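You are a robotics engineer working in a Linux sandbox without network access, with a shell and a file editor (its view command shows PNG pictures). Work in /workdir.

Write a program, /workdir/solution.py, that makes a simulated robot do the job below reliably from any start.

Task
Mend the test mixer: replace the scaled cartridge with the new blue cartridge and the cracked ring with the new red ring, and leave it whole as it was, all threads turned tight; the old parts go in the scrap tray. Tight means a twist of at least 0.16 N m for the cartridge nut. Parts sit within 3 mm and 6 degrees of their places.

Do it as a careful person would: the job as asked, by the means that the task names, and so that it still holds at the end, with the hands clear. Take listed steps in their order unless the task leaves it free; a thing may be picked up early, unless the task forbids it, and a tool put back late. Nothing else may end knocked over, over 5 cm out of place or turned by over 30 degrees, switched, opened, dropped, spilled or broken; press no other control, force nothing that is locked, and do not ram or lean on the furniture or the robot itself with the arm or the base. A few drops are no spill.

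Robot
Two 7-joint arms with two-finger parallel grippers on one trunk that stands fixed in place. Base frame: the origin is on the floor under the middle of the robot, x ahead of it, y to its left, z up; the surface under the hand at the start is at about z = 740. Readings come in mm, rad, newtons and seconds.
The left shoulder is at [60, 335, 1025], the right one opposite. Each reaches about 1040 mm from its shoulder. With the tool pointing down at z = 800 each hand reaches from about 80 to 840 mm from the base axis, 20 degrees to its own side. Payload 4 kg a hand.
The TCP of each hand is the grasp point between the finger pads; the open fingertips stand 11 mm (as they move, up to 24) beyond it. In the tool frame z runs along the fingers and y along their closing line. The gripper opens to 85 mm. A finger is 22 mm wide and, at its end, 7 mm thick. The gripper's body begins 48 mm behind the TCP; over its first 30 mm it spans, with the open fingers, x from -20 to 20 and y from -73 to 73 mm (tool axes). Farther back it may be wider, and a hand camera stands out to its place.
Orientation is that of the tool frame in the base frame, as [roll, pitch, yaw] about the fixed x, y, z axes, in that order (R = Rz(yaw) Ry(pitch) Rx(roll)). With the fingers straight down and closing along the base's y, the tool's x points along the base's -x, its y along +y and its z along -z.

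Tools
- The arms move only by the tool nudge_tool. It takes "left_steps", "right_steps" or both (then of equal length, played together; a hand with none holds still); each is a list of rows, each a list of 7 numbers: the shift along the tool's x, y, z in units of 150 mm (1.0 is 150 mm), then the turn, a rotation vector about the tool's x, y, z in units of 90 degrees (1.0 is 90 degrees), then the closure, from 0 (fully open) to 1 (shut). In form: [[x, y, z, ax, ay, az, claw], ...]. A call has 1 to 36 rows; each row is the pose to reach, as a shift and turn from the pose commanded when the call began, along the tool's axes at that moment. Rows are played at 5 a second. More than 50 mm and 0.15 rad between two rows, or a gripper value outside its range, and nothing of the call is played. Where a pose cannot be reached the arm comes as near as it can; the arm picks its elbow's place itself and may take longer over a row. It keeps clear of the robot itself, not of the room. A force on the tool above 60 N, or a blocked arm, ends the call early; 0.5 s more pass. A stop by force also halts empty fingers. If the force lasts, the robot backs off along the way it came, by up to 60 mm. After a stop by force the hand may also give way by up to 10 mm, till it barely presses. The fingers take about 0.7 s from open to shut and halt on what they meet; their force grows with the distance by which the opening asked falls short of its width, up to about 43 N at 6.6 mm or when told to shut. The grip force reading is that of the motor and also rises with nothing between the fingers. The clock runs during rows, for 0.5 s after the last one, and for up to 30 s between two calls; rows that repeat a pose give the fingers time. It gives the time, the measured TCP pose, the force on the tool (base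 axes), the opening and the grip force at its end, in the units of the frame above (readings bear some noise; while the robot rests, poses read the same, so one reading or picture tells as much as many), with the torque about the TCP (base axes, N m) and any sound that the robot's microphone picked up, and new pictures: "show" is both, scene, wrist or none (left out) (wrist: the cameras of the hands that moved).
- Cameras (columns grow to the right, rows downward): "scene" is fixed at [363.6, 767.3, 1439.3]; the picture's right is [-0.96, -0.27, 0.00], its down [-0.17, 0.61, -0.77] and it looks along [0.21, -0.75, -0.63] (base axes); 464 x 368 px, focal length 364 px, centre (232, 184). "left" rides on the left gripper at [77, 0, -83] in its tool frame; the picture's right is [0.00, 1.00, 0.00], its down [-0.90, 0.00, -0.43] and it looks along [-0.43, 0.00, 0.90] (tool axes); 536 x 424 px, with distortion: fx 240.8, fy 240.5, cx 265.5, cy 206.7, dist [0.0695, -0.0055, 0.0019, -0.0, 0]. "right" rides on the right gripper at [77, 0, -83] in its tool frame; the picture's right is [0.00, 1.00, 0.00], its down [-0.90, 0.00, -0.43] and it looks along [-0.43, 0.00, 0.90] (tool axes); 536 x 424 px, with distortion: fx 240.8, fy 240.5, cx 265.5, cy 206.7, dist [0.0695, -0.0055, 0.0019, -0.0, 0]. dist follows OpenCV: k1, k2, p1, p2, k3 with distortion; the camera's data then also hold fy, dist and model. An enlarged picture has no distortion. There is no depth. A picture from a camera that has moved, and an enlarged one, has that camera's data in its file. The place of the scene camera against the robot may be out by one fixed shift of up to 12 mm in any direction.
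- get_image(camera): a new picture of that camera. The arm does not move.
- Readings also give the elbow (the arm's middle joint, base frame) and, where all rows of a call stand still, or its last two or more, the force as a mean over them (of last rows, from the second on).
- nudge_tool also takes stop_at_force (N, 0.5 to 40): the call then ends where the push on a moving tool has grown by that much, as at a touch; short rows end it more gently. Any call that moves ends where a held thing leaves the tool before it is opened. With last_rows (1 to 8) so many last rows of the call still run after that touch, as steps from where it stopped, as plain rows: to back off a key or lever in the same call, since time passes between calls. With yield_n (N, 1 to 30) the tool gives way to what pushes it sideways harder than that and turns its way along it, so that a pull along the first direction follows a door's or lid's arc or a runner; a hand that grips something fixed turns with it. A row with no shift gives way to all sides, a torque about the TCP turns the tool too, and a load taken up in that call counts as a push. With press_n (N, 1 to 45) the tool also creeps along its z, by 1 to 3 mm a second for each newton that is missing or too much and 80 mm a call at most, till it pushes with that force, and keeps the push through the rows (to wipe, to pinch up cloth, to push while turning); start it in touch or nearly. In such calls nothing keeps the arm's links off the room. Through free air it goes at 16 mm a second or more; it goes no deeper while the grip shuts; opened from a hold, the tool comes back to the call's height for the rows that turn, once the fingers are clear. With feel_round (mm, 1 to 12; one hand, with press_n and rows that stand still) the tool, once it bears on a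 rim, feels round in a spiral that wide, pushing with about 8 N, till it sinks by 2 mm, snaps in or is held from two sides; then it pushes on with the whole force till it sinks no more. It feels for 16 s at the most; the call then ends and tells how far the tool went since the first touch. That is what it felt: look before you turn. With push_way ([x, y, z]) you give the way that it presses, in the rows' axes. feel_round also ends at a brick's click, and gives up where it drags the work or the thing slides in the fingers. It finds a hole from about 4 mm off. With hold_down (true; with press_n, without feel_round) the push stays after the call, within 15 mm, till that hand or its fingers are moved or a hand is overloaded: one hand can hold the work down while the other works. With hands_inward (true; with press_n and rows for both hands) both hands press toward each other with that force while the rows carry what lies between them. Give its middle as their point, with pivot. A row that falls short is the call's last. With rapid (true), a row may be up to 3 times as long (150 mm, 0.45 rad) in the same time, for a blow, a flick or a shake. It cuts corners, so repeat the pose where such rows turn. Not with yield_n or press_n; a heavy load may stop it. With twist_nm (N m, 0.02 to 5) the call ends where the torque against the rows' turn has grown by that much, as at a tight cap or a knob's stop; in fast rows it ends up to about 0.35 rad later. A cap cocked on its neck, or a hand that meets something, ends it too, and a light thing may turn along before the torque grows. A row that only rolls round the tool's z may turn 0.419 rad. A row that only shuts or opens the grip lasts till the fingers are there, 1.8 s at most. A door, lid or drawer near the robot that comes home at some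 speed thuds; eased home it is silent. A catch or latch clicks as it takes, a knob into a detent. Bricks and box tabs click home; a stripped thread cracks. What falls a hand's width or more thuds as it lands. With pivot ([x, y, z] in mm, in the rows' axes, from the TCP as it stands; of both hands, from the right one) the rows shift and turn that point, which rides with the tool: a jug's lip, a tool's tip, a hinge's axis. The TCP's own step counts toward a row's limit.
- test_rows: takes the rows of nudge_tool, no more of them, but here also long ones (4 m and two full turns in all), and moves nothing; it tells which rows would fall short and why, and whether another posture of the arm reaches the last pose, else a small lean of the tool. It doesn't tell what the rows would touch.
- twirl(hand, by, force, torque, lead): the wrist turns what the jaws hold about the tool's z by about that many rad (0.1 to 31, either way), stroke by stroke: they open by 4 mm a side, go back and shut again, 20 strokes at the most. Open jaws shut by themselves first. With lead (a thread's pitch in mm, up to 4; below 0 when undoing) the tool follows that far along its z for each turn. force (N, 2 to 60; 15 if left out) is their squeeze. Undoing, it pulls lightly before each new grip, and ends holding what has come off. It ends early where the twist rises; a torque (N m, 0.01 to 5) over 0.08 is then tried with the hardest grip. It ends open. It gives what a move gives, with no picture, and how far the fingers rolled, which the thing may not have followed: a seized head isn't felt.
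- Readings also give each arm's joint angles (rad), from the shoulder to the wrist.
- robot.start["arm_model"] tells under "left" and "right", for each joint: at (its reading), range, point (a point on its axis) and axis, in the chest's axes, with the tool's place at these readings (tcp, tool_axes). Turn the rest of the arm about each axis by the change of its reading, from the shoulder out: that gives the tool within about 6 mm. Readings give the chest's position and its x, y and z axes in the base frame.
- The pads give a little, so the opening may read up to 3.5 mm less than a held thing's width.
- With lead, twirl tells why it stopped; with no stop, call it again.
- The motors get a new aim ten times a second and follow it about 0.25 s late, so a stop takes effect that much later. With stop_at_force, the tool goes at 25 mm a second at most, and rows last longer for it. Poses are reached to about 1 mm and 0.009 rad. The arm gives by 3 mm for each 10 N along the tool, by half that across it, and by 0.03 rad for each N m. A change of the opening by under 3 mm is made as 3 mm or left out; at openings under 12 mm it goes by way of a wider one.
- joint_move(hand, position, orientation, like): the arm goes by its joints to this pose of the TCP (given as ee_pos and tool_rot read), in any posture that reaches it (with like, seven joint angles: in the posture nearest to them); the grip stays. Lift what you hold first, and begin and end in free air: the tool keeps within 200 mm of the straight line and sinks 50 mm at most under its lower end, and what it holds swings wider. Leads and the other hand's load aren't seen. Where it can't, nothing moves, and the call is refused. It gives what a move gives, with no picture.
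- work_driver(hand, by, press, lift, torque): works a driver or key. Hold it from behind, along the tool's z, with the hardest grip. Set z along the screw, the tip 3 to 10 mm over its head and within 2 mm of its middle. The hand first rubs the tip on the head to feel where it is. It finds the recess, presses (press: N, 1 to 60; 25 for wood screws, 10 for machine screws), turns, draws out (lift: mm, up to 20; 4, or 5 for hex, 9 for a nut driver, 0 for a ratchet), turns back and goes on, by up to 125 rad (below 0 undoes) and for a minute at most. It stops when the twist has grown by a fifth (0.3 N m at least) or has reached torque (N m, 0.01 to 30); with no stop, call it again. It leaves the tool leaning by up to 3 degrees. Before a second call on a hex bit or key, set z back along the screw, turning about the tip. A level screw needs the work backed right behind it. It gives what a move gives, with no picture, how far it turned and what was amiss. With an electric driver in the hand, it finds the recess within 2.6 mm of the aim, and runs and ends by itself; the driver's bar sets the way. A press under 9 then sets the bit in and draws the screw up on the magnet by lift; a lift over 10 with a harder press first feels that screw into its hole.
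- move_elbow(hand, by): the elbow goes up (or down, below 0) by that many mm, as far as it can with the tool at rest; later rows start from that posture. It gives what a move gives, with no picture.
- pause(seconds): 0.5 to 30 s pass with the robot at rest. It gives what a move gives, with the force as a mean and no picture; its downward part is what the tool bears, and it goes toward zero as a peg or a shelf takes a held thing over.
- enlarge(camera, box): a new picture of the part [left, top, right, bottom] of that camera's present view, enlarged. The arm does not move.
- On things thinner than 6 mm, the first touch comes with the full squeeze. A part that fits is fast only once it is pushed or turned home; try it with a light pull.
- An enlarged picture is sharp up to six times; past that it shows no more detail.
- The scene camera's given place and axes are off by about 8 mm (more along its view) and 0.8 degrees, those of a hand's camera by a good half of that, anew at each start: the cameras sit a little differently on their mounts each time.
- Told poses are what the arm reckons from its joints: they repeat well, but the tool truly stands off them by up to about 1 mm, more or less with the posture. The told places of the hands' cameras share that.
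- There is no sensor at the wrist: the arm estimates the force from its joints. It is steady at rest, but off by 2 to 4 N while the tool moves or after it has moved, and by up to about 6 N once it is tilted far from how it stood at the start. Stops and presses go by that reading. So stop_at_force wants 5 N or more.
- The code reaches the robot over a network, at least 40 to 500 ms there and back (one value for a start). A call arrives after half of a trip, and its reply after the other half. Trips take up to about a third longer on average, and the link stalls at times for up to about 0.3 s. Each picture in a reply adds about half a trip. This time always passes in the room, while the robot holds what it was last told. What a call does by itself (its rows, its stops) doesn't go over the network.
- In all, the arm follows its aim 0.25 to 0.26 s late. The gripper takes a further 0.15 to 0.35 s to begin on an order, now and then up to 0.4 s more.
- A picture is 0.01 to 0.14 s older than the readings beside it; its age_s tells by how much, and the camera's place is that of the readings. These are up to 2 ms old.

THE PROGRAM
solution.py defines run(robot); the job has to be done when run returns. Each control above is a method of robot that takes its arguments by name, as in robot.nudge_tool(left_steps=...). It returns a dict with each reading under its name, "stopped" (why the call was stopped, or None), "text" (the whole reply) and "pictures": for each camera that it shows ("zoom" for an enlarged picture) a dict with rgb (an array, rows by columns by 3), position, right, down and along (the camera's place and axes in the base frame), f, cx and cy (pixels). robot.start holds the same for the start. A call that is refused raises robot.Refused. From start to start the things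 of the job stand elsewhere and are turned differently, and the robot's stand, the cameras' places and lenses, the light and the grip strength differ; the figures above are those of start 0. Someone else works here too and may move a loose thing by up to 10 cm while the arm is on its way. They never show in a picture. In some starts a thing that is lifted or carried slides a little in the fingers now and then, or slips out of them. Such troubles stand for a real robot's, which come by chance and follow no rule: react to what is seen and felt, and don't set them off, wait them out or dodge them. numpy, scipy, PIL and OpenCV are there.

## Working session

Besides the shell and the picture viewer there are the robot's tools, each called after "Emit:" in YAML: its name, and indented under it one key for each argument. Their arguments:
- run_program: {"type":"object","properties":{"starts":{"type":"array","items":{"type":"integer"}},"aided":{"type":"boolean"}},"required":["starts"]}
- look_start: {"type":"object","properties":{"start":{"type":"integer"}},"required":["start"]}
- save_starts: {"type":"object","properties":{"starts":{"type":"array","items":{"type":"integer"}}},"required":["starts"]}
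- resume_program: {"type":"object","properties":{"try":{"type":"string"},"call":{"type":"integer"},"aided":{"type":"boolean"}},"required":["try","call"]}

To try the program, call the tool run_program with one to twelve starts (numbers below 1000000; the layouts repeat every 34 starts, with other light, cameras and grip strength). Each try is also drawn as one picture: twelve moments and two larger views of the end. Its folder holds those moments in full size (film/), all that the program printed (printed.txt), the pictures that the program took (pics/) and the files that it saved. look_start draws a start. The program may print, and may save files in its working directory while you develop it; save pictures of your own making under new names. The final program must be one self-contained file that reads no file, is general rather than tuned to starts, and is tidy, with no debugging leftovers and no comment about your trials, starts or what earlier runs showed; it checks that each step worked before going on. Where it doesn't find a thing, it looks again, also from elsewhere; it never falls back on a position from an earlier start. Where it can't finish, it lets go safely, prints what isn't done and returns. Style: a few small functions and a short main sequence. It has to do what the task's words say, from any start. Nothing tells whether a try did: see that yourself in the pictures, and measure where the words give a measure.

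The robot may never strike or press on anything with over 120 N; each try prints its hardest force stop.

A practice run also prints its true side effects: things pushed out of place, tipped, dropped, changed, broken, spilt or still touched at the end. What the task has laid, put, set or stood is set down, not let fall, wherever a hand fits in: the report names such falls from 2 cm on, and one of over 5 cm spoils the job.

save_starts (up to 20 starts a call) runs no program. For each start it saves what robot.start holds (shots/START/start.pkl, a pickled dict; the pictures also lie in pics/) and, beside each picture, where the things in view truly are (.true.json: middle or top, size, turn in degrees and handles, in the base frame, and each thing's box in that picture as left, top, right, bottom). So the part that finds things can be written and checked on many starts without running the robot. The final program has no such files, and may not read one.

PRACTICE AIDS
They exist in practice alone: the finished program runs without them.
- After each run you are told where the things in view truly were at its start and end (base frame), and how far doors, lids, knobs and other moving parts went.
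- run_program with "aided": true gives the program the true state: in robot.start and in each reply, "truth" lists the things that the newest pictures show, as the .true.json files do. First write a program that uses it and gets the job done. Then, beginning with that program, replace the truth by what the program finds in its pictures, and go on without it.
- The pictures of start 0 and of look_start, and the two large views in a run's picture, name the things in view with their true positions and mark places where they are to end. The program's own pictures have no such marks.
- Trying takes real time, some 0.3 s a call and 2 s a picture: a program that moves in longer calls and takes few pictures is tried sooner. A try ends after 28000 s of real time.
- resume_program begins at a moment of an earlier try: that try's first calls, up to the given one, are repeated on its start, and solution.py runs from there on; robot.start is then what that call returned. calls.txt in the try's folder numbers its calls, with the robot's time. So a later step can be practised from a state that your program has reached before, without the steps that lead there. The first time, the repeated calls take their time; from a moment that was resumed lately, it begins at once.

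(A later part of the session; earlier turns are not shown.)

```bash
cd /workdir && cat dev/p3_hand.py dev/p4_bench.py
```

```text
# ---------------------------------------------------------------- the hands

WRIST, UPPER_ARM, FOREARM, REACH = 309.5, 420.0, 315.0, 726.0
FULL_WIDTH = 85.0


def hand_points(width):
    """Points on the hand's outside at an opening and on its camera's line of sight, in the tool frame."""
    half, tip = width / 2, fingertip(width)
    side = np.vstack([lattice([-11, -4, 4, 11], [half, half + 7], [tip]),
                      lattice([-11, 0, 11], [half + 14], [tip - 15]),
                      lattice([-20, 0, 20], [half + 10, half + 22, half + 34], [tip - 40]),
                      lattice([-22, 0, 22], [5, 25, 50, 75], [-46]),
                      lattice([-58, -40, -20, 0, 20, 40], [0, 25, 45], [-65, -120, -180]),
                      lattice([60, 80, 100], [0, 26], [-70, -120]),
                      lattice([60, 84], [25, 48], [-106, -180]),
                      lattice([-55, 0, 55], [0, 55], [-240, -WRIST]),
                      np.linspace([30, 8, -25], [70, 8, -70], 4)])
    return np.vstack([side, side * [1, -1, 1]])


class Hand:
    """One arm with its gripper and camera.

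    Its orientations are told by a tilt (a rotation vector from straight down) and a roll (0 with
    the camera toward the shoulder). The last joint lets the roll run from about 0 to a full turn.
    """

    def __init__(self, robot, side):
        self.robot, self.side, self.sign = robot, side, {"right": 1, "left": -1}[side]
        self.shoulder = np.array([60.0, -335.0 * self.sign, 1025.0])
        self.lens = robot.start["pictures"][side]
        self.gains = table_gains(self.lens["rgb"])
        self.error = np.zeros(6)  # of the camera's mount: shift and turn
        self.opening, self.part, self.grip = FULL_WIDTH, None, None  # grip: the held part's pose in the tool frame
        self.heard, self.favoured_roll = "", ROLLS[0]
        self.read(robot.start)
        self.mount = compose(invert(self.pose), camera_pose(self.lens))
        self.home, self.posture = self.posed([330, -430 * self.sign, 1080], np.zeros(3), 0.7), list(self.joints)

    def read(self, reply, asked=None):
        rotation = Rotation.from_euler("xyz", reply[f"{self.side}_tool_rot"])
        self.pose = Pose(np.array(reply[f"{self.side}_ee_pos"], float), rotation.as_matrix())
        self.width = reply[f"{self.side}_gripper_width"]
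        self.joints = reply[f"{self.side}_joint angles"]
        self.stopped = reply["stopped"] or ""
        self.heard += str(reply.get("heard", ""))
        self.aim = self.pose  # the pose that the arm was last told to take, as far as it is known
        if asked and not self.stopped and gap(asked, self.pose)[0] < 2 and gap(asked, self.pose)[1] < 0.02:
            slack = Rotation.from_matrix(self.pose.R @ asked.R.T).as_rotvec()
            self.aim = Pose(asked.p + 0.3 * (self.pose.p - asked.p), turn(0.3 * slack) @ asked.R)

    def posed(self, position, tilt, roll):
        yaw = heading(position - self.shoulder) - self.sign * roll
        return Pose(np.asarray(position, float), turn(tilt) @ yawed(yaw) @ DOWN)

    def angles(self, tool):
        """The tilt and roll of a pose of the tool."""
        axis = np.array([tool.R[1, 2], -tool.R[0, 2], 0.0])
        tilt = axis / max(np.linalg.norm(axis), 1e-9) * (np.pi - slant(tool))
        yaw = heading(turn(-tilt) @ -tool.R[:, 0])
        return tilt, self.sign * (heading(tool.p - self.shoulder) - yaw) % (2 * np.pi)

    def stretch(self, tool):
        """The way from the shoulder to the wrist."""
        return tool.p - WRIST * tool.R[:, 2] - self.shoulder

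    def strain(self, tool):
        """How awkward a pose of the tool is; infinite where the arm can't take it."""
        way = self.stretch(tool)
        length = np.linalg.norm(way)
        tilt, roll = self.angles(tool)
        if way[0] < 180 or not 300 < length <= REACH or not 0.28 < roll < 2 * np.pi - 0.28:
            return np.inf
        bend = np.arccos((length ** 2 + FOREARM ** 2 - UPPER_ARM ** 2) / (2 * length * FOREARM))
        along, _, over = tool.R[:, 2] @ tipped(heading(way), bend - np.arcsin(way[2] / length))  # the forearm's axes
        if along < np.cos(2.0) or over > -0.15:  # the wrist would be bent too far, or flip over
            return np.inf
        return 6 * np.linalg.norm(tilt) + 0.1 * abs(roll - self.favoured_roll) + length / REACH

    def within_reach(self, tool):
        """A pose of the tool, leant toward the shoulder as far as the arm's length asks for."""
        axis = np.cross(tool.p - self.shoulder, UP)
        for _ in range(80):
            if np.linalg.norm(self.stretch(tool)) > REACH:
                tool = Pose(tool.p, turn(0.01 * axis / np.linalg.norm(axis)) @ tool.R)
        return tool

    def path(self, goal, step):
        """Poses from the tool's own to a goal, rolling the way that the last joint allows."""
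        (tilt, roll), (goal_tilt, goal_roll) = self.angles(self.aim), self.angles(goal)
        roll = nearest_angle(roll, np.pi - self.joints[6])
        if gap(self.aim, goal)[1] < 0.3:
            goal_roll = nearest_angle(goal_roll, roll)
        elif not 0.25 < goal_roll < 2 * np.pi - 0.25:
            goal_roll = nearest_angle(goal_roll, np.clip(roll, 1, 2 * np.pi - 1))
        start, end = np.r_[self.aim.p, tilt, roll], np.r_[goal.p, goal_tilt, goal_roll]
        for count in itertools.count(max(1, int(np.ceil(np.linalg.norm(goal.p - self.aim.p) / step)))):
            poses = [self.within_reach(self.posed(s[:3], s[3:6], s[6])) for s in np.linspace(start, end, count + 1)[1:]]
            if count > 70 or all(gap(a, b)[1] < 0.13 for a, b in zip([self.aim] + poses, poses)):
                return poses

    def play(self, poses, **options):
        """Play poses as rows; tells whether the call ended early."""
        steps = [compose(invert(self.aim), pose) for pose in poses]
        rows = [[*(step.p / 150).tolist(), *(Rotation.from_matrix(step.R).as_rotvec() / (np.pi / 2)).tolist(),
                 float(1 - self.opening / FULL_WIDTH)] for step in steps]
        self.read(self.robot.nudge_tool(**{f"{self.side}_steps": rows}, **options), poses[-1])
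        if self.part and ("held thing" in self.stopped or self.width < 2 * self.part.radius - 8):
            self.lose()
        return bool(self.stopped)

    def lose(self):
        part, self.part = self.part, None
        part.pose, part.lost = compose(self.pose, self.grip), True
        raise Trouble(f"the {part.name} slipped out of the fingers")

    def follow(self, poses):
        """Play any number of poses; returns how far the tool stays from the last."""
        for first in range(0, len(poses), 22):
            if self.play(poses[first:first + 22] + poses[-1:] * (first + 22 >= len(poses))):
                raise Trouble(f"the {self.side} arm was stopped: {self.stopped}")
        return gap(self.pose, poses[-1])[0]

    def glide(self, goal, step=40.0):
        """Go to a pose through free air; an arm that doesn't get there goes back."""
        start = self.aim
        if self.follow(self.path(goal, step)) > 5 and self.follow(self.path(goal, step)) > 12:
            self.follow(self.path(start, step))
            raise Trouble(f"the {self.side} arm fell short")

    def unwind(self):
        """Go home in the arm's first posture, which a wrist that has flipped over does not find by itself."""
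        self.follow(self.path(lifted(self.aim, max(0, self.home.p[2] - self.pose.p[2])), 40))
        position, orientation = self.home.p.tolist(), Rotation.from_matrix(self.home.R).as_euler("xyz").tolist()
        with contextlib.suppress(self.robot.Refused):
            self.read(self.robot.joint_move(hand=self.side, position=position, orientation=orientation, like=self.posture))

    def settle(self, goal):
        """Go to a pose nearby as exactly as the arm can."""
        for _ in range(2):
            shift, angle = gap(self.pose, goal)
            if shift > 0.8 or angle > 0.008:
                self.glide(goal, 15)

    def feel(self, goal, force=7.0):
        """Go slowly to a pose nearby; tells whether a touch ended the move."""
        return self.play(self.path(goal, max(2.5, gap(self.pose, goal)[0] / 30)), stop_at_force=force)

    def press(self, force, **options):
        """Push straight down with a force."""
        if not self.play([self.aim] * 6, press_n=force, push_way=(self.pose.R.T @ -UP).tolist(), **options):
            self.play([lifted(self.aim, 0.65 * force)])  # the arm's aim has crept down by that much

    def set_opening(self, width):
        self.opening = min(width, FULL_WIDTH)
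        self.play([self.aim] * 2)

    def roll_to(self, last_joint):
        """Turn about the tool's z till the last joint stands at an angle; returns by how much."""
        by = self.sign * (self.joints[6] - last_joint)
        for _ in range(2):
            turns = np.linspace(0, by / 2, int(abs(by) / 0.76) + 2)[1:]
            if self.play([Pose(self.aim.p, self.aim.R @ yawed(angle)) for angle in turns]):
                raise Trouble(f"the {self.side} hand was stopped: {self.stopped}")
        return by

    def twirl(self, **options):
        """Turn what the jaws hold; returns how far the fingers rolled."""
        reply = self.robot.twirl(hand=self.side, **options)
        self.read(reply)
        return reply["fingers rolled"]

    def look(self, point=None, radius=0.0):
        """A view of a point and what lies within a radius of it; without one, the camera's whole view."""
        size = np.array(self.lens["rgb"].shape[1::-1], float)
        half, middle = size / 2, size / 2
        if point is not None:
            d = place(invert(compose(self.pose, self.mount)), point) - self.error[:3]
            flat = d[:2] / max(d[2], 1.0)
            k1, k2 = self.lens.get("dist", (0, 0))[:2]
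            bent = flat * (1 + k1 * (flat @ flat) + k2 * (flat @ flat) ** 2)
            half = size / size[1] * np.clip(self.lens["f"] * radius / max(d[2], 1.0), 36, size[1] / 2)
            middle = np.clip(self.lens["f"] * bent + [self.lens["cx"], self.lens["cy"]], half, size - half)
        reply = self.robot.enlarge(camera=self.side, box=[int(x) for x in np.r_[middle - half, middle + half]])
        return View(reply["pictures"]["zoom"], self)


# ---------------------------------------------------------------- the bench

PLAY = 20.0  # by which the fingers open wider than a part
LEANS = (0.0, 0.08, -0.08, 0.16, -0.16, 0.24, -0.24, 0.32, -0.32, 0.4, -0.4)
TUMBLES = [sign * lean for lean in (0.6, 0.75, 0.9, 1.3, np.pi / 2, 1.85, 2.15, 2.35, 2.5, 2.8, 3.1) for sign in (1, -1)]
Plan = namedtuple("Plan", "hand grip start end")
CELL, CORNER, CELLS = 2.5, np.array([100.0, -800.0]), (420, 640)  # the map of the table


def tool_for(pose, grip):
    return compose(pose, invert(grip))


def cells(points):
    """The map's row and column for some points."""
    return np.clip(np.round((points[..., :2] - CORNER) / CELL), 0, np.array(CELLS) - 1).astype(np.int32)


def distance_to(mask):
    return np.minimum(cv2.distanceTransform((~mask).astype(np.uint8), cv2.DIST_L2, 5), 1000) * CELL


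def widened(heights, by):
    size = 2 * round(by / CELL) + 1
    return cv2.dilate(heights, cv2.getStructuringElement(cv2.MORPH_ELLIPSE, (size, size)))


def height_map(solids):
    heights = np.zeros(CELLS, np.float32)
    for solid in sorted(solids, key=lambda points: points[:, 2].max()):
        cv2.fillConvexPoly(heights, cv2.convexHull(cells(solid)[:, ::-1].copy()), solid[:, 2].max())
    return heights


def depth_in(heights, points):
    """How far the deepest of some points lies under a map of heights."""
    return (heights[tuple(cells(points).T)] - points[:, 2]).max()


class Bench:
    """What is known of the table and the things on it, and the ways of the hands between them."""

    def __init__(self, robot):
        self.hands = [Hand(robot, "right"), Hand(robot, "left")]
        self.body, self.tray, self.nut, self.shroud, self.lever = Body(), Tray(), nut(), shroud(), Lever()
        self.old_cartridge, self.new_cartridge = cartridge("scaled cartridge", "tan"), cartridge("blue cartridge", "blue")
        self.old_ring, self.new_ring = ring("cracked ring", "brass"), ring("red ring", "red")
        self.things = [self.body, self.old_cartridge, self.new_cartridge, self.nut, self.old_ring, self.new_ring,
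                       self.shroud, self.lever, self.tray]
        self.grid = lattice(np.arange(CELLS[0]), np.arange(CELLS[1]), [0]).reshape(*CELLS, 3) * CELL + [*CORNER, TABLE]
        self.seen, self.bare = np.zeros(CELLS, bool), np.zeros(CELLS, bool)
        self.ground = np.full(CELLS, TABLE, np.float32)

    def set_mixer(self, lever):
        """Place the whole mixer by its lever's pose."""
        self.body.pose = lifted(lever, -self.lever.seat)
        for part in (self.old_cartridge, self.nut, self.old_ring, self.shroud, self.lever):
            part.pose = self.seat_of(part)

    def seat_of(self, part):
        return lifted(self.body.pose, part.seat)

    def note(self, thing, pose):
        """Take a thing to be where it was seen, but no lower than its seat or the table."""
        lowest = place(pose, thing.solids[0])[:, 2].min()
        sunk = self.seat_of(thing).p[2] - pose.p[2] if self.on_mixer(pose) else TABLE - lowest
        thing.pose, thing.lost = lifted(pose, max(sunk, 0)), False

    def chart(self, view):
        """Note where the table is bare. What hides a large part of it, as the card does, counts as a steep ramp."""
        shown = view.shows(self.grid)
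        self.seen |= shown
        self.bare |= shown & (view.sample(view.mask("green"), self.grid) > 0.5)
        hidden = ~self.bare & (self.grid[..., 0] > 400)
        bulky = hidden & self.seen & (distance_to(self.seen & (distance_to(~hidden) > 110)) < 150)
        self.ground = (TABLE + bulky * np.minimum(2 * CELL * np.cumsum(bulky, 0), 280)).astype(np.float32)

    def placed(self, without=()):
        """The things that rest at known places."""
        gone = [*without] + [hand.part for hand in self.hands]
        return [thing for thing in self.things if thing.pose and not thing.lost and thing not in gone]

    def solids(self, without=()):
        return [place(thing.pose, solid) for thing in self.placed(without) for solid in thing.solids]

    def heights(self, without=()):
        """A map of how high things stand on the table."""
        return np.max([self.ground, self.floors()[..., 2], height_map(self.solids(without))], 0).astype(np.float32)

    def floors(self):
        """The map's points on what a part can come to rest on: the table, the mixer's plate and the tray."""
        floors = height_map(place(thing.pose, thing.floor) for thing in (self.body, self.tray) if thing.pose)
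        return np.dstack([self.grid[..., :2], np.maximum(floors, TABLE)])

    def on_mixer(self, pose):
        return apart(pose, self.body.pose) < 30 and pose.p[2] > self.body.pose.p[2] - 10

    def in_tray(self, part):
        return (np.abs(place(compose(invert(self.tray.pose), part.pose), part.middle)) < [55, 50, 35]).all()

    def rise(self, part, pose):
        """How far a part goes straight up from a pose before it is free."""
        return part.clear - part.seat if self.on_mixer(pose) else 40.0

    def stances(self, hand, part, grips, spots, slack=1.5):
        """For each grip, the best way to hold a part at one of some poses: its cost, and that pose."""
        fitted = [thing for thing in self.things[1:] if thing.pose and self.on_mixer(thing.pose) and self.on_mixer(spots[0])]
        heights = self.heights(without=[part] + fitted)
        margins = [(widened(heights, margin), price) for margin, price in ((2, np.inf), (8, 3), (16, 1), (28, 0.3))]
        rise = self.rise(part, spots[0])
        for grip in grips:
            best = np.inf, None
            points = np.vstack([hand_points(min(part.span(grip) + play, FULL_WIDTH)) for play in (0, PLAY)])
            for spot in spots:
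                tool = tool_for(spot, grip)
                cost = (hand.strain(tool) + hand.strain(lifted(tool, rise))) / 2
                if cost < best[0]:
                    cost += sum(price for margin, price in margins if depth_in(margin, place(tool, points)) > slack)
                    best = min(best, (cost, spot), key=lambda option: option[0])
            yield best

    def plan(self, part, goals, hands=None):
        """The best hand and grip to take a part to one of some poses, and the tool's pose at both ends; or None."""
        screwing = part is self.nut and (self.on_mixer(part.pose) or self.on_mixer(goals[0]))
        grips = list(part.grips(TUMBLES if slant(part.pose) > 0.5 else [0.0] if screwing else LEANS))
        options = []
        for hand in hands or self.hands:
            starts, ends = (self.stances(hand, part, grips, poses) for poses in (part.turns(part.pose), goals))
            for grip, (first, start), (last, end) in zip(grips, starts, ends):
                options.append((first + last + 0.1 * part.span(grip), hand, grip, start, end))
        cost, hand, grip, start, end = min(options, key=lambda option: option[0])
        return Plan(hand, grip, tool_for(start, grip), tool_for(end, grip)) if cost < np.inf else None

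    def travel(self, hand, goal):
        """Go up, across and down to a pose, clear of all things; the other hand makes room first."""
        for other in self.hands:
            if abs(other.joints[4]) > 2 and not other.part:
                other.unwind()
            if other is not hand and apart(other.pose, other.home) > 30:
                self.cross(other, other.home)
        self.cross(hand, hand.within_reach(goal))

    def cross(self, hand, goal):
        points = np.vstack([hand_points(hand.width)] + [place(hand.grip, solid) for solid in (hand.part.solids if hand.part else ())])
        heights = np.maximum(widened(self.heights(), 20) + 12, TABLE + 78)
        level = max(tool.p[2] + depth_in(heights, place(tool, points)) for tool in [hand.pose] + hand.path(goal, 12))
        if level > hand.pose.p[2] + 3:
            hand.glide(lifted(hand.aim, level - hand.aim.p[2]))
        if level > goal.p[2] + 3:
            hand.glide(lifted(goal, level - goal.p[2]))
        hand.glide(goal)

    def free_poses(self, hand, part, tilt):
        """Good poses for a part on the bare table: with room round them, near the mixer, and handy for a hand."""
        room = distance_to(~self.bare | (self.heights() > TABLE + 1))[::8, ::8]
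        room -= max(np.hypot(*solid[:, :2].T).max() for solid in part.solids)
        spots = self.grid[::8, ::8][room > 20]
        worth = (np.minimum(room[room > 20], 90) - 0.15 * np.linalg.norm(spots - self.body.pose.p, axis=-1)
                 - 0.5 * np.maximum(np.abs(np.linalg.norm((spots - hand.shoulder)[:, :2], axis=-1) - 500) - 100, 0))
        spots = spots[np.argsort(-worth)[:40:8]]
        if not len(spots):
            raise Trouble(f"there is no room for the {part.name}")
        angles, spins = ((-1.6, -0.8, 0.8, 1.6), 2) if tilt else (np.arange(12) * np.pi / 6, 1)
        return [pose for spot in spots for angle in angles
                for pose in part.turns(part.resting(spot, tipped(heading(hand.shoulder - spot) + angle, tilt)), spins)]
```

```bash
cd /workdir && cat dev/p5_job.py
```

```text
# ---------------------------------------------------------------- finding things

EXPECTED, LIKELY, SURE = 0.42, 0.48, 0.6  # scores: enough where a thing should be, enough elsewhere, beyond doubt
VANTAGES = [(400, -200), (690, -200), (690, 200), (400, 200), (760, 0), (560, -450), (560, 450), (520, 0), (780, -380)]


def look_at(hand, thing, pose, margin=14):
    return hand.look(place(pose, UP * thing.height / 2), np.hypot(thing.radius, thing.height / 2) + margin)


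def sight(hand, thing, guess, spread=STANDING, axes=np.eye(3)):
    """A close look at a thing: its pose near a guess, or None."""
    score, pose = recognise(look_at(hand, thing, guess), thing, [guess], spread, axes)
    return pose if score > EXPECTED else None


def lever_pose(dots):
    R = yawed(heading(dots[1] - dots[0]) - np.pi / 2)
    return Pose(dots.mean(0) - R @ Lever.DOTS.mean(0), R)


def vantage(bench, spot):
    """Bring a hand's camera over a spot of the table; a hand that holds something does so itself."""
    hand = min(bench.hands, key=lambda h: (h.part is None, np.linalg.norm(h.shoulder[:2] - spot)))
    way = spot - hand.shoulder[:2]
    bench.travel(hand, hand.posed([*(spot + 30 * way / np.linalg.norm(way)), 1060], np.zeros(3), hand.favoured_roll - 0.3))
    return hand


def find_lever(bench):
    """The rough pose of the lever on the mixer."""
    top = TABLE + Body.SHOULDER + bench.lever.seat + bench.lever.height
    for hand, x in itertools.product(bench.hands * 2, (560, 480)):
        bench.travel(hand, hand.posed([x, -120 * hand.sign, 1130], np.zeros(3), 0.4))
        for y in (0, -200 * hand.sign):
            for dots in hand.look(np.array([x + 80, y, top]), 150).dot_pairs(top):
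                if sight(hand, bench.lever, lever_pose(dots), (3, 3, 10, 0.01, 0.01, 0.1)):
                    return lever_pose(dots)
    raise Trouble("the mixer is not to be seen")


def calibrate(bench, hand):
    """Work out the error of a camera's mount from views of the lever's dots all round; returns the dots."""
    dots, sightings = place(bench.lever.pose, Lever.DOTS), []
    across = np.cross(dots[0] - hand.shoulder, UP)
    for lean, roll, offset in [(0.15, 0.5, (0, 0, 75)), (0.3, 1.7, (30, 45, 110)), (0.15, 3.2, (20, -20, 75)),
                               (0.8, 3.0, (10, 30, 130)), (0.75, 1.6, (20, 0, 135)), (0.7, 0.5, (40, 0, 110))]:
        R = hand.posed(dots[0], lean * across / np.linalg.norm(across), roll).R
        bench.travel(hand, Pose(dots.mean(0) - R @ offset, R))
        view = hand.look(dots.mean(0), 45)
        pairs = [pair for pair in view.dot_pairs(dots[0, 2]) if np.linalg.norm(pair - dots) < 55]
        sightings += [(view, view.project(pair)) for pair in pairs[:1]]
    if len(sightings) < 5:
        raise Trouble(f"the {hand.side} camera does not see the lever's dots")

    def misses(x):
        result = [x[:6] / [7, 7, 14, 0.007, 0.007, 0.007]]  # a small error is likelier than a large one
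        for view, pixels in sightings:
            d = place(invert(corrected(view.told, x[:6])), x[6:].reshape(2, 3))
            result.append((d[:, :2] - (pixels - view.centre) / view.f * d[:, 2:]).ravel())
        return np.concatenate(result)

    solved = least_squares(misses, np.r_[np.zeros(6), dots.ravel()], x_scale="jac", loss="soft_l1", f_scale=0.5)
    if np.median(np.abs(solved.fun)) > 0.5:
        raise Trouble(f"the views of the {hand.side} camera do not agree")
    hand.error = solved.x[:6]
    return solved.x[6:].reshape(2, 3)


def pick_out(bench, hand, view, thing):
    """Look closer wherever a view shows something like a thing; returns the best score and pose."""
    spots, size = bench.floors(), 2 * round(thing.radius / CELL) + 1
    mask = view.mask(thing.colour) * (1 - view.mask("green"))
    for solid in bench.solids(without=[thing]):
        cv2.fillConvexPoly(mask, cv2.convexHull(view.project(solid).astype(np.int32)), 0)
    coloured = cv2.blur(view.sample(mask, spots + thing.middle), (size, size)) > 0.35
    possible = (coloured & (distance_to(~view.shows(spots + thing.middle)) > min(thing.radius, 25))
                & (bench.ground < TABLE + 20) & (distance_to(bench.bare) < 110) & (spots[..., 0] < 920))
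    places = likely_poses(view, thing, spots[possible])
    if thing.pose and thing is not bench.tray and apart(thing.pose, bench.body.pose) < 150:
        places.append([lifted(bench.body.pose, z) for z in np.linspace(thing.seat, thing.mouth, 3)])
    matches = [(0.0, None)]
    for guesses in places:
        close = look_at(hand, thing, guesses[0], 25)
        if thing is bench.lever:
            top = place(guesses[0], thing.middle)[2] + thing.height / 2
            guesses = [lever_pose(dots) for dots in close.dot_pairs(top)] or [guess for guess in guesses if slant(guess) > 1]
        matches.append(recognise(close, thing, guesses, (3, 3, 1.5, 0.005, 0.005, 0.12)))
    return max(matches, key=lambda option: option[0])


def search(bench, thing):
    """Look for a thing from above, first where it was last, then from all over the table."""
    last, best = (thing.pose or bench.body.pose).p[:2], (LIKELY, None)
    for spot in [last] + sorted(np.array(VANTAGES, float), key=lambda spot: np.linalg.norm(spot - last)):
        hand = vantage(bench, np.clip(spot, [330, -600], [790, 600]))
        best = max(best, pick_out(bench, hand, hand.look(), thing), key=lambda option: option[0])
        if best[0] > SURE:
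            break
    if not best[1]:
        raise Trouble(f"the {thing.name} is not to be seen")
    bench.note(thing, best[1])


def survey(bench):
    """Find the mixer, set the cameras right, map the table, and find the tray and the new parts."""
    bench.set_mixer(find_lever(bench))
    bench.set_mixer(lever_pose(np.mean([calibrate(bench, hand) for hand in bench.hands], 0)))
    wanted = [bench.tray, bench.new_cartridge, bench.new_ring]
    for spot in np.array(VANTAGES[3::-1], float):
        hand = vantage(bench, spot)
        view = hand.look()
        bench.chart(view)
        for thing in list(wanted):
            score, pose = pick_out(bench, hand, view, thing)
            if score > SURE:
                bench.note(thing, pose)
                wanted.remove(thing)
    for thing in wanted:
        search(bench, thing)


# ---------------------------------------------------------------- handling parts

def reach_for(bench, part, goals, hands):
    """Bring the open fingers round a part, wherever it turns out to be; returns the plan that they follow."""
    for _ in range(4):
        plan = bench.plan(part, goals, hands)
        if not plan:
            raise Trouble(f"no hand can take the {part.name} where it has to go")
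        hand, expected = plan.hand, part.pose
        hand.opening = min(part.span(plan.grip) + PLAY, FULL_WIDTH)
        bench.travel(hand, lifted(plan.start, max(part.height + 25, 70) - part.tips))
        seen = sight(hand, part, expected)
        if not seen:
            part.lost = True
            search(bench, part)
            continue
        bench.note(part, seen)
        if gap(part.pose, expected)[0] > 6 or seen.R[:, 2] @ expected.R[:, 2] < np.cos(0.08):
            continue
        tool = Pose(plan.start.p + place(part.pose, part.middle) - place(expected, part.middle), plan.start.R)
        hand.settle(lifted(tool, min(part.height - part.tips + 6, 40)))
        if not hand.feel(tool) or gap(hand.pose, tool)[0] < 3:
            return plan
    raise Trouble(f"the fingers do not get round the {part.name}")


def unscrew(hand, nut, axis):
    """Undo the gripped nut, stroke by stroke, till a light pull brings it up."""
    start, turned = np.r_[axis[:2], hand.aim.p[2]], 0.0
    while turned < 2 * THREAD:
        turned -= hand.roll_to(2.8 * hand.sign)
        before = hand.pose.p[2]
        if turned > THREAD and not hand.feel(lifted(hand.aim, 16), 12) and hand.pose.p[2] > before + 8:
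            return
        hand.set_opening(2 * nut.radius + 9)
        hand.glide(Pose(start + UP * min(PITCH * turned / (2 * np.pi), 5), hand.aim.R))
        hand.roll_to(-2.8 * hand.sign)
        hand.set_opening(0)
    raise Trouble("the cartridge nut does not come off")


def take(bench, part, goals, hands=None):
    """Grip a part so that it can go to one of some poses, and lift it free; returns the hand."""
    hand, planned, _, _ = reach_for(bench, part, goals, hands)
    hand.set_opening(0)
    if not -3.5 < hand.width - part.span(planned) < 1.3:
        raise Trouble(f"the fingers missed the {part.name}, or caught more")
    grip = min(part.turns(compose(invert(hand.pose), part.pose), 360), key=lambda option: gap(option, planned)[1])
    centre = UP * part.height / 2  # which the pads bring between them, as they square the part up
    squared = turn(np.cross(grip.R[:, 2], planned.R[:, 2])) @ grip.R
    free = hand.aim.p[2] + bench.rise(part, part.pose)
    if part is bench.nut and bench.on_mixer(part.pose):
        unscrew(hand, part, bench.body.pose.p)
    hand.part, hand.grip = part, Pose(place(grip, centre) * [1, 0, 1] - squared @ centre, squared)
    hand.glide(lifted(hand.aim, free - hand.aim.p[2]), 8)
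    return hand


def bring_over(bench, hand, goals, height):
    """Carry the held part to a height over one of some poses, and see how it sits in the fingers.

    Returns that pose, and whether the part showed; hand.grip is brought up to date.
    """
    (cost, goal), = bench.stances(hand, hand.part, [hand.grip], goals, slack=6)
    if cost == np.inf:
        raise Trouble(f"the {hand.part.name} can't be brought to its place in this grip")
    bench.travel(hand, lifted(tool_for(goal, hand.grip), height))
    pinch = place(hand.grip, hand.part.middle)
    for swing in (0, 0.3, -0.3, 0.6, -0.6):
        R = turn([0, swing, 0])
        seen = sight(hand, hand.part, compose(hand.pose, compose(Pose(pinch - R @ pinch, R), hand.grip)), HELD, hand.pose.R)
        if seen:
            hand.grip = compose(invert(hand.pose), seen)
            break
    return goal, bool(seen)


def let_go(bench, hand, part, expected):
    """Open the fingers, draw them up and see that a part is about where it should be; returns its pose as seen."""
    hand.part, part.pose, part.lost = None, expected, True
    hand.set_opening(part.span(hand.grip) + 14)
    hand.glide(lifted(hand.aim, part.height - part.tips + 26), 15)
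    seen = sight(hand, part, expected)
    if not seen:
        raise Trouble(f"the {part.name} is not where it was set")
    bench.note(part, seen)
    return seen


def swing_down(hand, pose):
    """Lower the lever, which stands on its handle's tip, letting its hub turn between the pads; returns its pose."""
    tip, pinch = place(pose, Lever.TIP), place(hand.grip, hand.part.middle)
    start, tilt = hand.aim.R, hand.angles(hand.aim)[0]
    for share in np.linspace(0.18, 0.72, 4):
        swing, R = turn(-share * slant(pose) * pose.R[:, 1]), turn(-share * tilt) @ start
        hub = tip + swing @ (place(pose, hand.part.middle) - tip)
        hand.glide(Pose(hub - R @ pinch, R), 10)
    return hand.part.resting(np.r_[hub[:2], TABLE], yawed(heading(pose.R[:, 0])))


def set_down(bench, hand, goal, leeway=5):
    """Lower the held part till it rests at a pose, give or take a leeway in height, and let go."""
    tool = tool_for(goal, hand.grip)
    for _ in range(3):
        if not hand.feel(lifted(tool, -8)) or hand.pose.p[2] < tool.p[2] + leeway:
            on_tip = hand.part is bench.lever and 0.5 < slant(goal) < 2
            return let_go(bench, hand, hand.part, swing_down(hand, goal) if on_tip else goal)
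    bench.bare[np.linalg.norm(bench.grid - goal.p, axis=-1) < 50] = False
    raise Trouble(f"something is in the way under the {hand.part.name}")


def put_down(bench, hand, goals):
    goal, showed = bring_over(bench, hand, goals, 72)
    set_down(bench, hand, goal, 5 if showed else 18)


def move_to_table(bench, part):
    """Set a part on the bare table, as near to upright as one grip can bring it; tells whether a hand got at it."""
    for tilt in part.TILTS if slant(part.pose) > 0.5 else [0.0]:
        goals = [pose for hand in bench.hands for pose in bench.free_poses(hand, part, tilt)]
        if bench.plan(part, goals):
            put_down(bench, take(bench, part, goals), goals)
            return True
    return False


def lay_aside(bench, part):
    """Stand a part upright on the bare table; a loose one that is in the hands' way goes first."""
    for _ in range(4):
        near = [other for other in bench.placed(without=[part, bench.body, bench.tray])
                if apart(other.pose, part.pose) < 120 and not bench.on_mixer(other.pose) and not bench.in_tray(other)]
        if move_to_table(bench, part):
            if slant(part.pose) < 0.1:
                return
        elif not any(move_to_table(bench, other) for other in near):
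            break
    part.lost = True
    raise Trouble(f"the {part.name} can't be stood on the table")


def take_off(bench, part):
    if bench.on_mixer(part.pose) or slant(part.pose) > 0.1:
        lay_aside(bench, part)


def tray_poses(bench, part):
    """The poses for an old part in the tray, away from the other one."""
    spots = [Pose(place(bench.tray.pose, [x, 0, bench.tray.floor[0, 2]]), np.eye(3)) for x in (-25, 25)]
    other = bench.old_ring if part is bench.old_cartridge else bench.old_cartridge
    if bench.in_tray(other):
        spots = [max(spots, key=lambda spot: apart(spot, other.pose))]
    return [pose for spot in spots for pose in part.turns(spot)]


def scrap(bench, part):
    """Stand an old part in the tray."""
    tray = bench.tray
    if slant(part.pose) > 0.1 or not bench.plan(part, tray_poses(bench, part)):
        lay_aside(bench, part)
    hand = take(bench, part, tray_poses(bench, part))
    for _ in range(3):
        goal, _ = bring_over(bench, hand, tray_poses(bench, part), 60)
        before, contents = tray.pose, [old for old in (bench.old_ring, bench.old_cartridge) if bench.in_tray(old)]
        seen = sight(hand, tray, before)
        if seen and apart(seen, before) < 8:
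            return set_down(bench, hand, goal)
        search(bench, tray)
        for old in contents:
            old.pose = compose(tray.pose, compose(invert(before), old.pose))
    raise Trouble("the scrap tray does not stay in one place")


def push_home(hand, tool):
    """Lower the held part into its fit, feeling for it where it bears on a rim, and push it home."""
    part, hand.heard = hand.part, ""
    entry = part.mouth - part.seat
    if hand.feel(lifted(tool, entry + 3)) and hand.pose.p[2] > tool.p[2] + entry + 6:
        raise Trouble(f"the {part.name} meets something over the mixer")
    hand.settle(lifted(tool, entry + 3))
    hand.feel(lifted(tool, -3), 8)
    if hand.pose.p[2] > tool.p[2] + entry - 3:
        hand.press(max(part.push, 10), feel_round=4)
    if part.push:
        hand.press(part.push)


def press_on_top(hand, part):
    """Press a part that lies on its seat home with the fingertips."""
    hand.set_opening(26)
    tool = Pose(place(part.pose, UP * part.height) - fingertip(26) * hand.aim.R[:, 2], hand.aim.R)
    hand.settle(lifted(tool, 12))
    hand.feel(lifted(tool, -5))
    hand.press(38)
    hand.play([lifted(hand.aim, 30)])


def tighten(hand, seat):
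    """Turn the held nut, which lies on its thread, till a fresh try turns it no further."""
    nut, hand.part = hand.part, None
    nut.pose = compose(hand.pose, hand.grip)
    hand.set_opening(2 * nut.radius + 8)
    level = nut.pose.p[2] + nut.tips + fingertip(2 * nut.radius)
    hand.settle(hand.posed(np.r_[seat.p[:2], level], np.zeros(3), hand.angles(hand.pose)[1]))
    rolls = []
    for _ in range(5):
        rolls.append(hand.twirl(by=28.0, force=25, lead=PITCH, torque=TIGHT))
        if "torque asked" in hand.stopped and rolls[-1] < 0.6:
            break
    if "torque asked" not in hand.stopped or sum(rolls) < 12:
        raise Trouble("the cartridge nut does not screw down tight")


def fit(bench, part, below):
    """Fit a part to the mixer, on top of another, and see that it sits right."""
    take_off(bench, part)
    if not bench.plan(part, part.turns(bench.seat_of(part))):
        lay_aside(bench, part)
    plan = bench.plan(part, part.turns(bench.seat_of(part)))
    if not plan:
        raise Trouble(f"no hand can take the {part.name} to the mixer")
    hand, height = plan.hand, part.clear - part.seat
    hand.opening = FULL_WIDTH
    bench.travel(hand, lifted(plan.end, height + 25 - part.tips))
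    base = sight(hand, below, bench.seat_of(below), (2.5, 2.5, 1.5, 0.003, 0.003, 0))
    if not base or gap(base, bench.seat_of(below))[0] > 5:
        raise Trouble(f"the {below.name} does not show where it should be")
    take(bench, part, part.turns(bench.seat_of(part)), [hand])
    seats = part.turns(Pose(base.p + UP * (part.seat - below.seat), bench.body.pose.R))
    seat, showed = bring_over(bench, hand, seats, height)
    if not showed:
        raise Trouble(f"the {part.name} does not sit in the fingers as it should")
    hand.settle(lifted(tool_for(seat, hand.grip), height))
    push_home(hand, tool_for(seat, hand.grip))
    if part is bench.nut:
        tighten(hand, seat)
    shift, angle = gap(let_go(bench, hand, part, seat), seat)
    if shift > 3 or slant(part.pose) > 0.07 or (part is bench.lever and angle > 0.08):
        raise Trouble(f"the {part.name} does not sit right")
    if part in (bench.shroud, bench.lever) and "snap" not in hand.heard:
        press_on_top(hand, part)
        if "snap" not in hand.heard:
            raise Trouble(f"the {part.name} does not snap home")


def check_tray(bench):
    """See that both old parts are still in the tray."""
    for thing in (bench.tray, bench.old_ring, bench.old_cartridge):
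        search(bench, thing)
        if thing is not bench.tray and not bench.in_tray(thing):
            scrap(bench, thing)


# ---------------------------------------------------------------- the job

def empty_hands(bench):
    """Let go of a part that sits in its fit, set any other on the table, and open a hand that is shut."""
    for hand in bench.hands:
        part = hand.part
        pose = part and compose(hand.pose, hand.grip)
        if part and bench.on_mixer(pose) and pose.p[2] < bench.body.pose.p[2] + part.mouth:
            let_go(bench, hand, part, pose)
        elif part:
            hand.glide(lifted(hand.aim, bench.rise(part, pose)), 8)
            put_down(bench, hand, [goal for tilt in part.TILTS for goal in bench.free_poses(hand, part, tilt)])
        elif hand.opening == 0:
            hand.set_opening(hand.width + 12)


def start_step(bench, step, *things):
    """Begin a step with empty hands, and with its things found."""
    empty_hands(bench)
    for thing in things:
        if thing.lost:
            search(bench, thing)
    step(bench, *things)


def withdraw(bench, hand):
    """Leave a hand open and clear; what it still holds is first lowered till it rests."""
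    if hand.part:
        hand.feel(lifted(hand.aim, TABLE - hand.aim.p[2]))
        hand.part = None
    hand.set_opening(max(hand.width + 14, hand.opening))
    hand.glide(lifted(hand.aim, max(0, 1020 - hand.pose.p[2])))


def attempt(robot, bench, action, *arguments):
    """Do something, starting over with the hands turned otherwise where it goes wrong; tells whether it got done."""
    for roll in ROLLS:
        for hand in bench.hands:
            hand.favoured_roll = roll
        try:
            action(bench, *arguments)
            return True
        except (Trouble, robot.Refused) as trouble:
            print(f"Trouble: {trouble}.")
    return False


def run(robot):
    bench = Bench(robot)
    steps = [("find everything", survey),
             ("take the lever off", take_off, bench.lever),
             ("take the shroud off", take_off, bench.shroud),
             ("put the cracked ring in the tray", scrap, bench.old_ring),
             ("take the nut off", take_off, bench.nut),
             ("put the scaled cartridge in the tray", scrap, bench.old_cartridge),
             ("fit the blue cartridge", fit, bench.new_cartridge, bench.body),
             ("screw the nut tight", fit, bench.nut, bench.new_cartridge),
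             ("fit the red ring", fit, bench.new_ring, bench.nut),
             ("fit the shroud", fit, bench.shroud, bench.nut),
             ("fit the lever", fit, bench.lever, bench.shroud),
             ("see that the old parts are in the tray", check_tray)]
    while steps and attempt(robot, bench, start_step, *steps[0][1:]):
        steps.pop(0)
    attempt(robot, bench, empty_hands)
    for hand in bench.hands:
        attempt(robot, bench, withdraw, hand)
    print("Not done: " + "; ".join(step[0] for step in steps) if steps else "The mixer is mended.")
```

```bash
cd /workdir && cat dev/harness.py dev/x5.py; cat /tmp/ed.py; cat dev/vw.py
```

```text
# ================================================================ dev harness
import pickle, time, traceback, sys
np.set_printoptions(suppress=True, precision=2, linewidth=220)
LOG = {"f": None, "truth": {}, "clock": 0.0, "n": 0, "views": [], "calls": 0}
NAMES = {"lever": "mixer lever", "shroud": "tap shroud"}

def log(*a):
    print(f"[{LOG['calls']:3d} {LOG['clock']:6.1f}]", *a, file=LOG["f"], flush=True)

def true_foot(name):
    t = LOG["truth"].get(NAMES.get(name, name))
    if not t: return None
    c = np.array(t["centre"], float)
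    if name == "lever":
        a = np.radians(t["yaw"] - 90); c[:2] -= 34.5 * np.array([np.cos(a), np.sin(a)])
    return np.r_[c[:2], t["foot_top_z"][0], t["tilt"], t["yaw"]]

class Proxy:
    def __init__(s, robot):
        s._r, s.start, s.Refused = robot, robot.start, robot.Refused
        s._note(robot.start)
    def _note(s, r):
        for t in r.get("truth") or []:
            if "centre" in t: LOG["truth"][t["name"]] = t
        LOG["clock"] = r.get("clock", LOG["clock"])
    def __getattr__(s, name):
        def call(**kw):
            r = getattr(s._r, name)(**kw); LOG["calls"] += 1
            s._note(r)
            if name != "enlarge":
                side = kw.get("hand") or ("left" if "left_steps" in kw else "right")
                rows = kw.get(side + "_steps")
                opts = {k: v for k, v in kw.items() if not k.endswith("steps") and k not in ("push_way", "hand")}
                g = lambda k: np.array(r[f"{side}_{k}"])
                log("   ", name[:5], side[0], len(rows) if rows else "", opts or "", "p", g("ee_pos"), "F", g("wrist_force"), "Tz %.2f" % g("ft_torque")[2], "w", g("gripper_width"), "j", np.round(g("joint angles"), 1), ("STOP " + r["stopped"][:100]) if r["stopped"] else "")
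                extra = [l for l in r["text"].split("\n") if not any(l.startswith(x) for x in ("left_", "right_", "clock", "chest", "truth", "left joints", "right joints"))]
                if name == "twirl" or "feel_round" in kw or "sound" in r["text"] or "heard" in r["text"]: log("      TEXT", " | ".join(extra)[:300], "KEY" if "heard" in r else "")
            return r
        return call

def traced(name, before=None):
    f = globals()[name]
    def g(*a, **k):
        log(name, *[getattr(x, "name", getattr(x, "side", "")) for x in a if hasattr(x, "name") or hasattr(x, "side")])
        return f(*a, **k)
    globals()[name] = g
for _n in ("survey", "calibrate", "search", "lay_aside", "scrap", "fit", "take", "bring_over", "set_down", "push_home", "let_go", "tighten", "unscrew", "swing_down", "press_on_top", "pick_out", "check_tray"):
    if _n in globals(): traced(_n)

_look = Hand.look
def _look2(self, *a):
    v = _look(self, *a); LOG["n"] += 1; v.n = LOG["n"]; v.side = self.side
    LOG["views"].append(dict(n=v.n, side=self.side, png=cv2.imencode(".png", np.clip(v.rgb / self.gains + .5, 0, 255).astype(np.uint8))[1], gains=self.gains, f=v.f, centre=v.centre,
        told=tuple(v.told), error=self.error.copy(), tool=tuple(v.tool), width=v.width, load=v.load.name if v.load else None, grip=tuple(v.grip) if v.grip else None,
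        truth=dict(LOG["truth"]), fits=[], clock=LOG["clock"]))
    return v
Hand.look = _look2

_match, _recognise = match, recognise
def match(view, part, guess, spread, axes):
    s, p = _match(view, part, guess, spread, axes)
    view.scores = getattr(view, "scores", []) + [(s, p, guess, spread)]
    return s, p
def recognise(view, part, guesses, spread=STANDING, axes=np.eye(3)):
    view.scores = []; t0 = time.process_time()
    s, p = _recognise(view, part, guesses, spread, axes)
    if p is None: log("  see", view.n, part.name, "nothing", len(guesses)); return s, p
    _, _, g, sp = [m for m in view.scores if m[1] is p][0]
    t = true_foot(part.name)
    log("  see", view.n, view.side[0], part.name, "ASKEW" if sp is ASKEW else "", "score %.2f" % s, "(" + " ".join("%.2f" % m[0] for m in view.scores) + ")", "p", p.p, "axis", p.R[:, 2], "yaw %.1f" % np.degrees(heading(p.R[:, 0])), "moved", p.p - g.p,
        *(("ERR", (p.p if t[3] < 3 else place(p, UP * part.height / 2)) - (t[:3] if t[3] < 3 else np.array(LOG["truth"][NAMES.get(part.name, part.name)]["centre"])), "true tilt/yaw", t[3:]) if t is not None else ()), "%.1fs" % (time.process_time() - t0))
    LOG["views"][view.n - 1]["fits"].append(dict(name=part.name, ok=s > 0.42, score=s, pose=tuple(p), guess=tuple(g), spread=spread, axes=axes, true=t))
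    return s, p

_plan = Bench.plan
def _plan2(self, part, *a):
    t0 = time.process_time(); p = _plan(self, part, *a)
    if not p: log("  plan", part.name, "NONE"); return p
    log("  plan", part.name, p.hand.side, "lean %.2f" % np.arctan2(-p.grip.R[0, 2], -p.grip.R[2, 2]), "rolls %.2f %.2f" % (p.hand.angles(p.start)[1], p.hand.angles(p.end)[1]), p.start.p, p.end.p, "%.1fs" % (time.process_time() - t0))
    return p
Bench.plan = _plan2
_init = Bench.__init__
def _init2(self, robot):
    _init(self, robot); LOG["bench"] = self
Bench.__init__ = _init2
_tinit = Trouble.__init__
def _tinit2(self, *a):
    _tinit(self, *a); log("TROUBLE", *a)
Trouble.__init__ = _tinit2

_run = run
def run(robot):
    LOG["f"] = open("log.txt", "w"); t0 = time.time()
    try:
        _run(Proxy(robot))
    except Exception:
        traceback.print_exc(file=LOG["f"]); print(traceback.format_exc()[-700:])
    b = LOG["bench"]
    log("END errors", *[np.r_[h.error[:3], np.degrees(h.error[3:])] for h in b.hands], "body", b.body.pose and b.body.pose.p, "real %.0f s" % (time.time() - t0), "pics", LOG["n"])
    pickle.dump(LOG["views"], open("views.pkl", "wb"))
    h = np.clip((b.heights() - TABLE), 0, 255).astype(np.uint8)
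    cv2.imwrite("map.png", np.dstack([h, b.bare * 90 + h // 2, (~b.seen) * 120 + h // 2]).astype(np.uint8)[::-1, ::-1])


SLIP = {"n": None, "rng": None, "done": set(), "step": None}
_play, _bring, _start = Hand.play, bring_over, start_step
def start_step(bench, step, *things):
    SLIP["step"] = (step.__name__, things and things[0].name, things and things[0].pose is not None and len(SLIP.setdefault("seq", [])))
    SLIP["step"] = (len(things), things and things[0].name)
    return _start(bench, step, *things)
def bring_over(bench, hand, goals, height):
    if SLIP["rng"] is None: SLIP["rng"] = np.random.default_rng(int(abs(hand.robot.start["left_ee_pos"][0]) * 10) + SEED)
    if SLIP["step"] not in SLIP["done"]:
        SLIP["done"].add(SLIP["step"])
        if SLIP["rng"].random() < (0.15 if "ring" in hand.part.name else 0.4): SLIP["n"] = int(SLIP["rng"].integers(0, 13))
    try: return _bring(bench, hand, goals, height)
    finally: SLIP["n"] = None
def play(self, poses, **o):
    n = SLIP["n"]
    if n is not None and self.part and not o:
        if len(poses) > n:
            steps = [compose(invert(self.aim), pose) for pose in poses[:n + 4]]
            w = self.width + 8
            rows = [[*(s.p / 150).tolist(), *(Rotation.from_matrix(s.R).as_rotvec() / (np.pi / 2)).tolist(), 1.0 if k < n else 1 - w / 85] for k, s in enumerate(steps)]
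            self.read(self.robot.nudge_tool(**{f"{self.side}_steps": rows + rows[-1:]})); self.opening = w
            SLIP["n"] = None; log("TOSSED", self.part.name); print("  toss", self.part.name, n)
            self.lose()
        SLIP["n"] -= len(poses)
    return _play(self, poses, **o)
Hand.play = play
SEED = 0
def sub(path, old, new, count=1):
    s=open(path).read()
    assert s.count(old)>=1, (path, old)
    open(path,'w').write(s.replace(old,new,count))
P1,P2,P3,P4,P5=[f'/workdir/dev/{n}.py' for n in ('p1_parts','p2_see','p3_hand','p4_bench','p5_job')]
import pickle,sys,glob,time,types
exec(''.join(open(f).read() for f in sorted(glob.glob('/workdir/dev/p[1-5]_*.py'))))
from PIL import Image
np.set_printoptions(suppress=True,precision=2,linewidth=220)
def parts():
    return {p.name:p for p in [Body(),Tray(),nut(),shroud(),Lever(),cartridge("scaled cartridge","tan"),cartridge("blue cartridge","blue"),ring("cracked ring","brass"),ring("red ring","red")]}
PARTS=parts()
_c={}
def load(run):
    if run not in _c: _c[run]=pickle.load(open(f'/workdir/runs/{run}/views.pkl','rb'))
    return _c[run]
def mk(d,error=None):
    h=types.SimpleNamespace(gains=d['gains'],error=d['error'] if error is None else error,pose=Pose(*d['tool']),width=d['width'],part=PARTS.get(d['load']),grip=Pose(*d['grip']) if d['grip'] else None)
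    R=d['told'][1]
    return View(dict(rgb=cv2.imdecode(d['png'],1),f=d['f'],cx=d['centre'][0],cy=d['centre'][1],position=d['told'][0],right=R[:,0],down=R[:,1],along=R[:,2]),h)
def draw(v,fits,text=''):
    im=np.clip(v.rgb,0,255).astype(np.uint8)
    for name,p,col in fits:
        for u in v.project(place(p,visible_edges(v,PARTS[name],p)[0])): cv2.circle(im,tuple(int(round(x)) for x in u),1,col,-1)
    out=np.zeros((424,536,3),np.uint8); im=im[:424,:536][::-1,::-1]; out[:im.shape[0],:im.shape[1]]=im
    cv2.putText(out,text,(4,16),0,0.55,(255,255,0),2)
    return out
def sheet(ims,cols=4,out='/tmp/a.png',scale=1):
    ims=list(ims)+[np.zeros_like(ims[0])]*(-len(ims)%cols)
    im=np.vstack([np.hstack(ims[i:i+cols]) for i in range(0,len(ims),cols)])
    Image.fromarray(cv2.resize(im,None,fx=scale,fy=scale,interpolation=cv2.INTER_AREA)).save(out)
if __name__=='__main__':
    ims=[]
    for a in sys.argv[1:]:
        if '_' in a: run=a; continue
        d=load(run)[int(a)-1]; v=mk(d)
        ims.append(draw(v,[(f['name'],Pose(*f['pose']),(255,0,255) if f['ok'] else (255,128,0)) for f in d['fits']],f"{run[4:]} {a} "+' '.join('%.2f'%f['score'] for f in d['fits'])))
    sheet(ims,min(4,len(ims)) if len(ims)!=6 else 3)
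```

```bash
cd /workdir && grep -n "TOSS\|TROUBLE" runs/027_start10/log.txt | cut -c1-200; echo; grep -n "TOSS\|TROUBLE" runs/027_start14/log.txt | cut -c1-200; ls runs/027_start10
```

```text
77:[ 69  126.3] TOSSED shroud
78:[ 69  126.3] TROUBLE the shroud slipped out of the fingers
208:[169  335.6] TOSSED blue cartridge
209:[169  335.6] TROUBLE the blue cartridge slipped out of the fingers
282:[219  426.7] TOSSED cartridge nut
283:[219  426.7] TROUBLE the cartridge nut slipped out of the fingers
299:[227  441.4] TROUBLE no hand can take the cartridge nut where it has to go
303:[227  441.4] TROUBLE the cartridge nut can't be stood on the table
319:[238  455.4] TROUBLE the cartridge nut can't be stood on the table

50:[ 52   95.2] TOSSED lever
51:[ 52   95.2] TROUBLE the lever slipped out of the fingers
176:[146  299.1] TROUBLE the cartridge nut slipped out of the fingers
277:[225  458.6] TROUBLE the blue cartridge slipped out of the fingers
335:[266  530.5] TOSSED cartridge nut
336:[266  530.5] TROUBLE the cartridge nut slipped out of the fingers
377:[301  579.8] TROUBLE the cartridge nut can't be stood on the table
415:[337  648.1] TROUBLE the cartridge nut is not to be seen
453:[373  704.1] TROUBLE the cartridge nut is not to be seen
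calls.txt
film
film.png
log.txt
map.png
pics
printed.txt
solution.py
views.pkl
```

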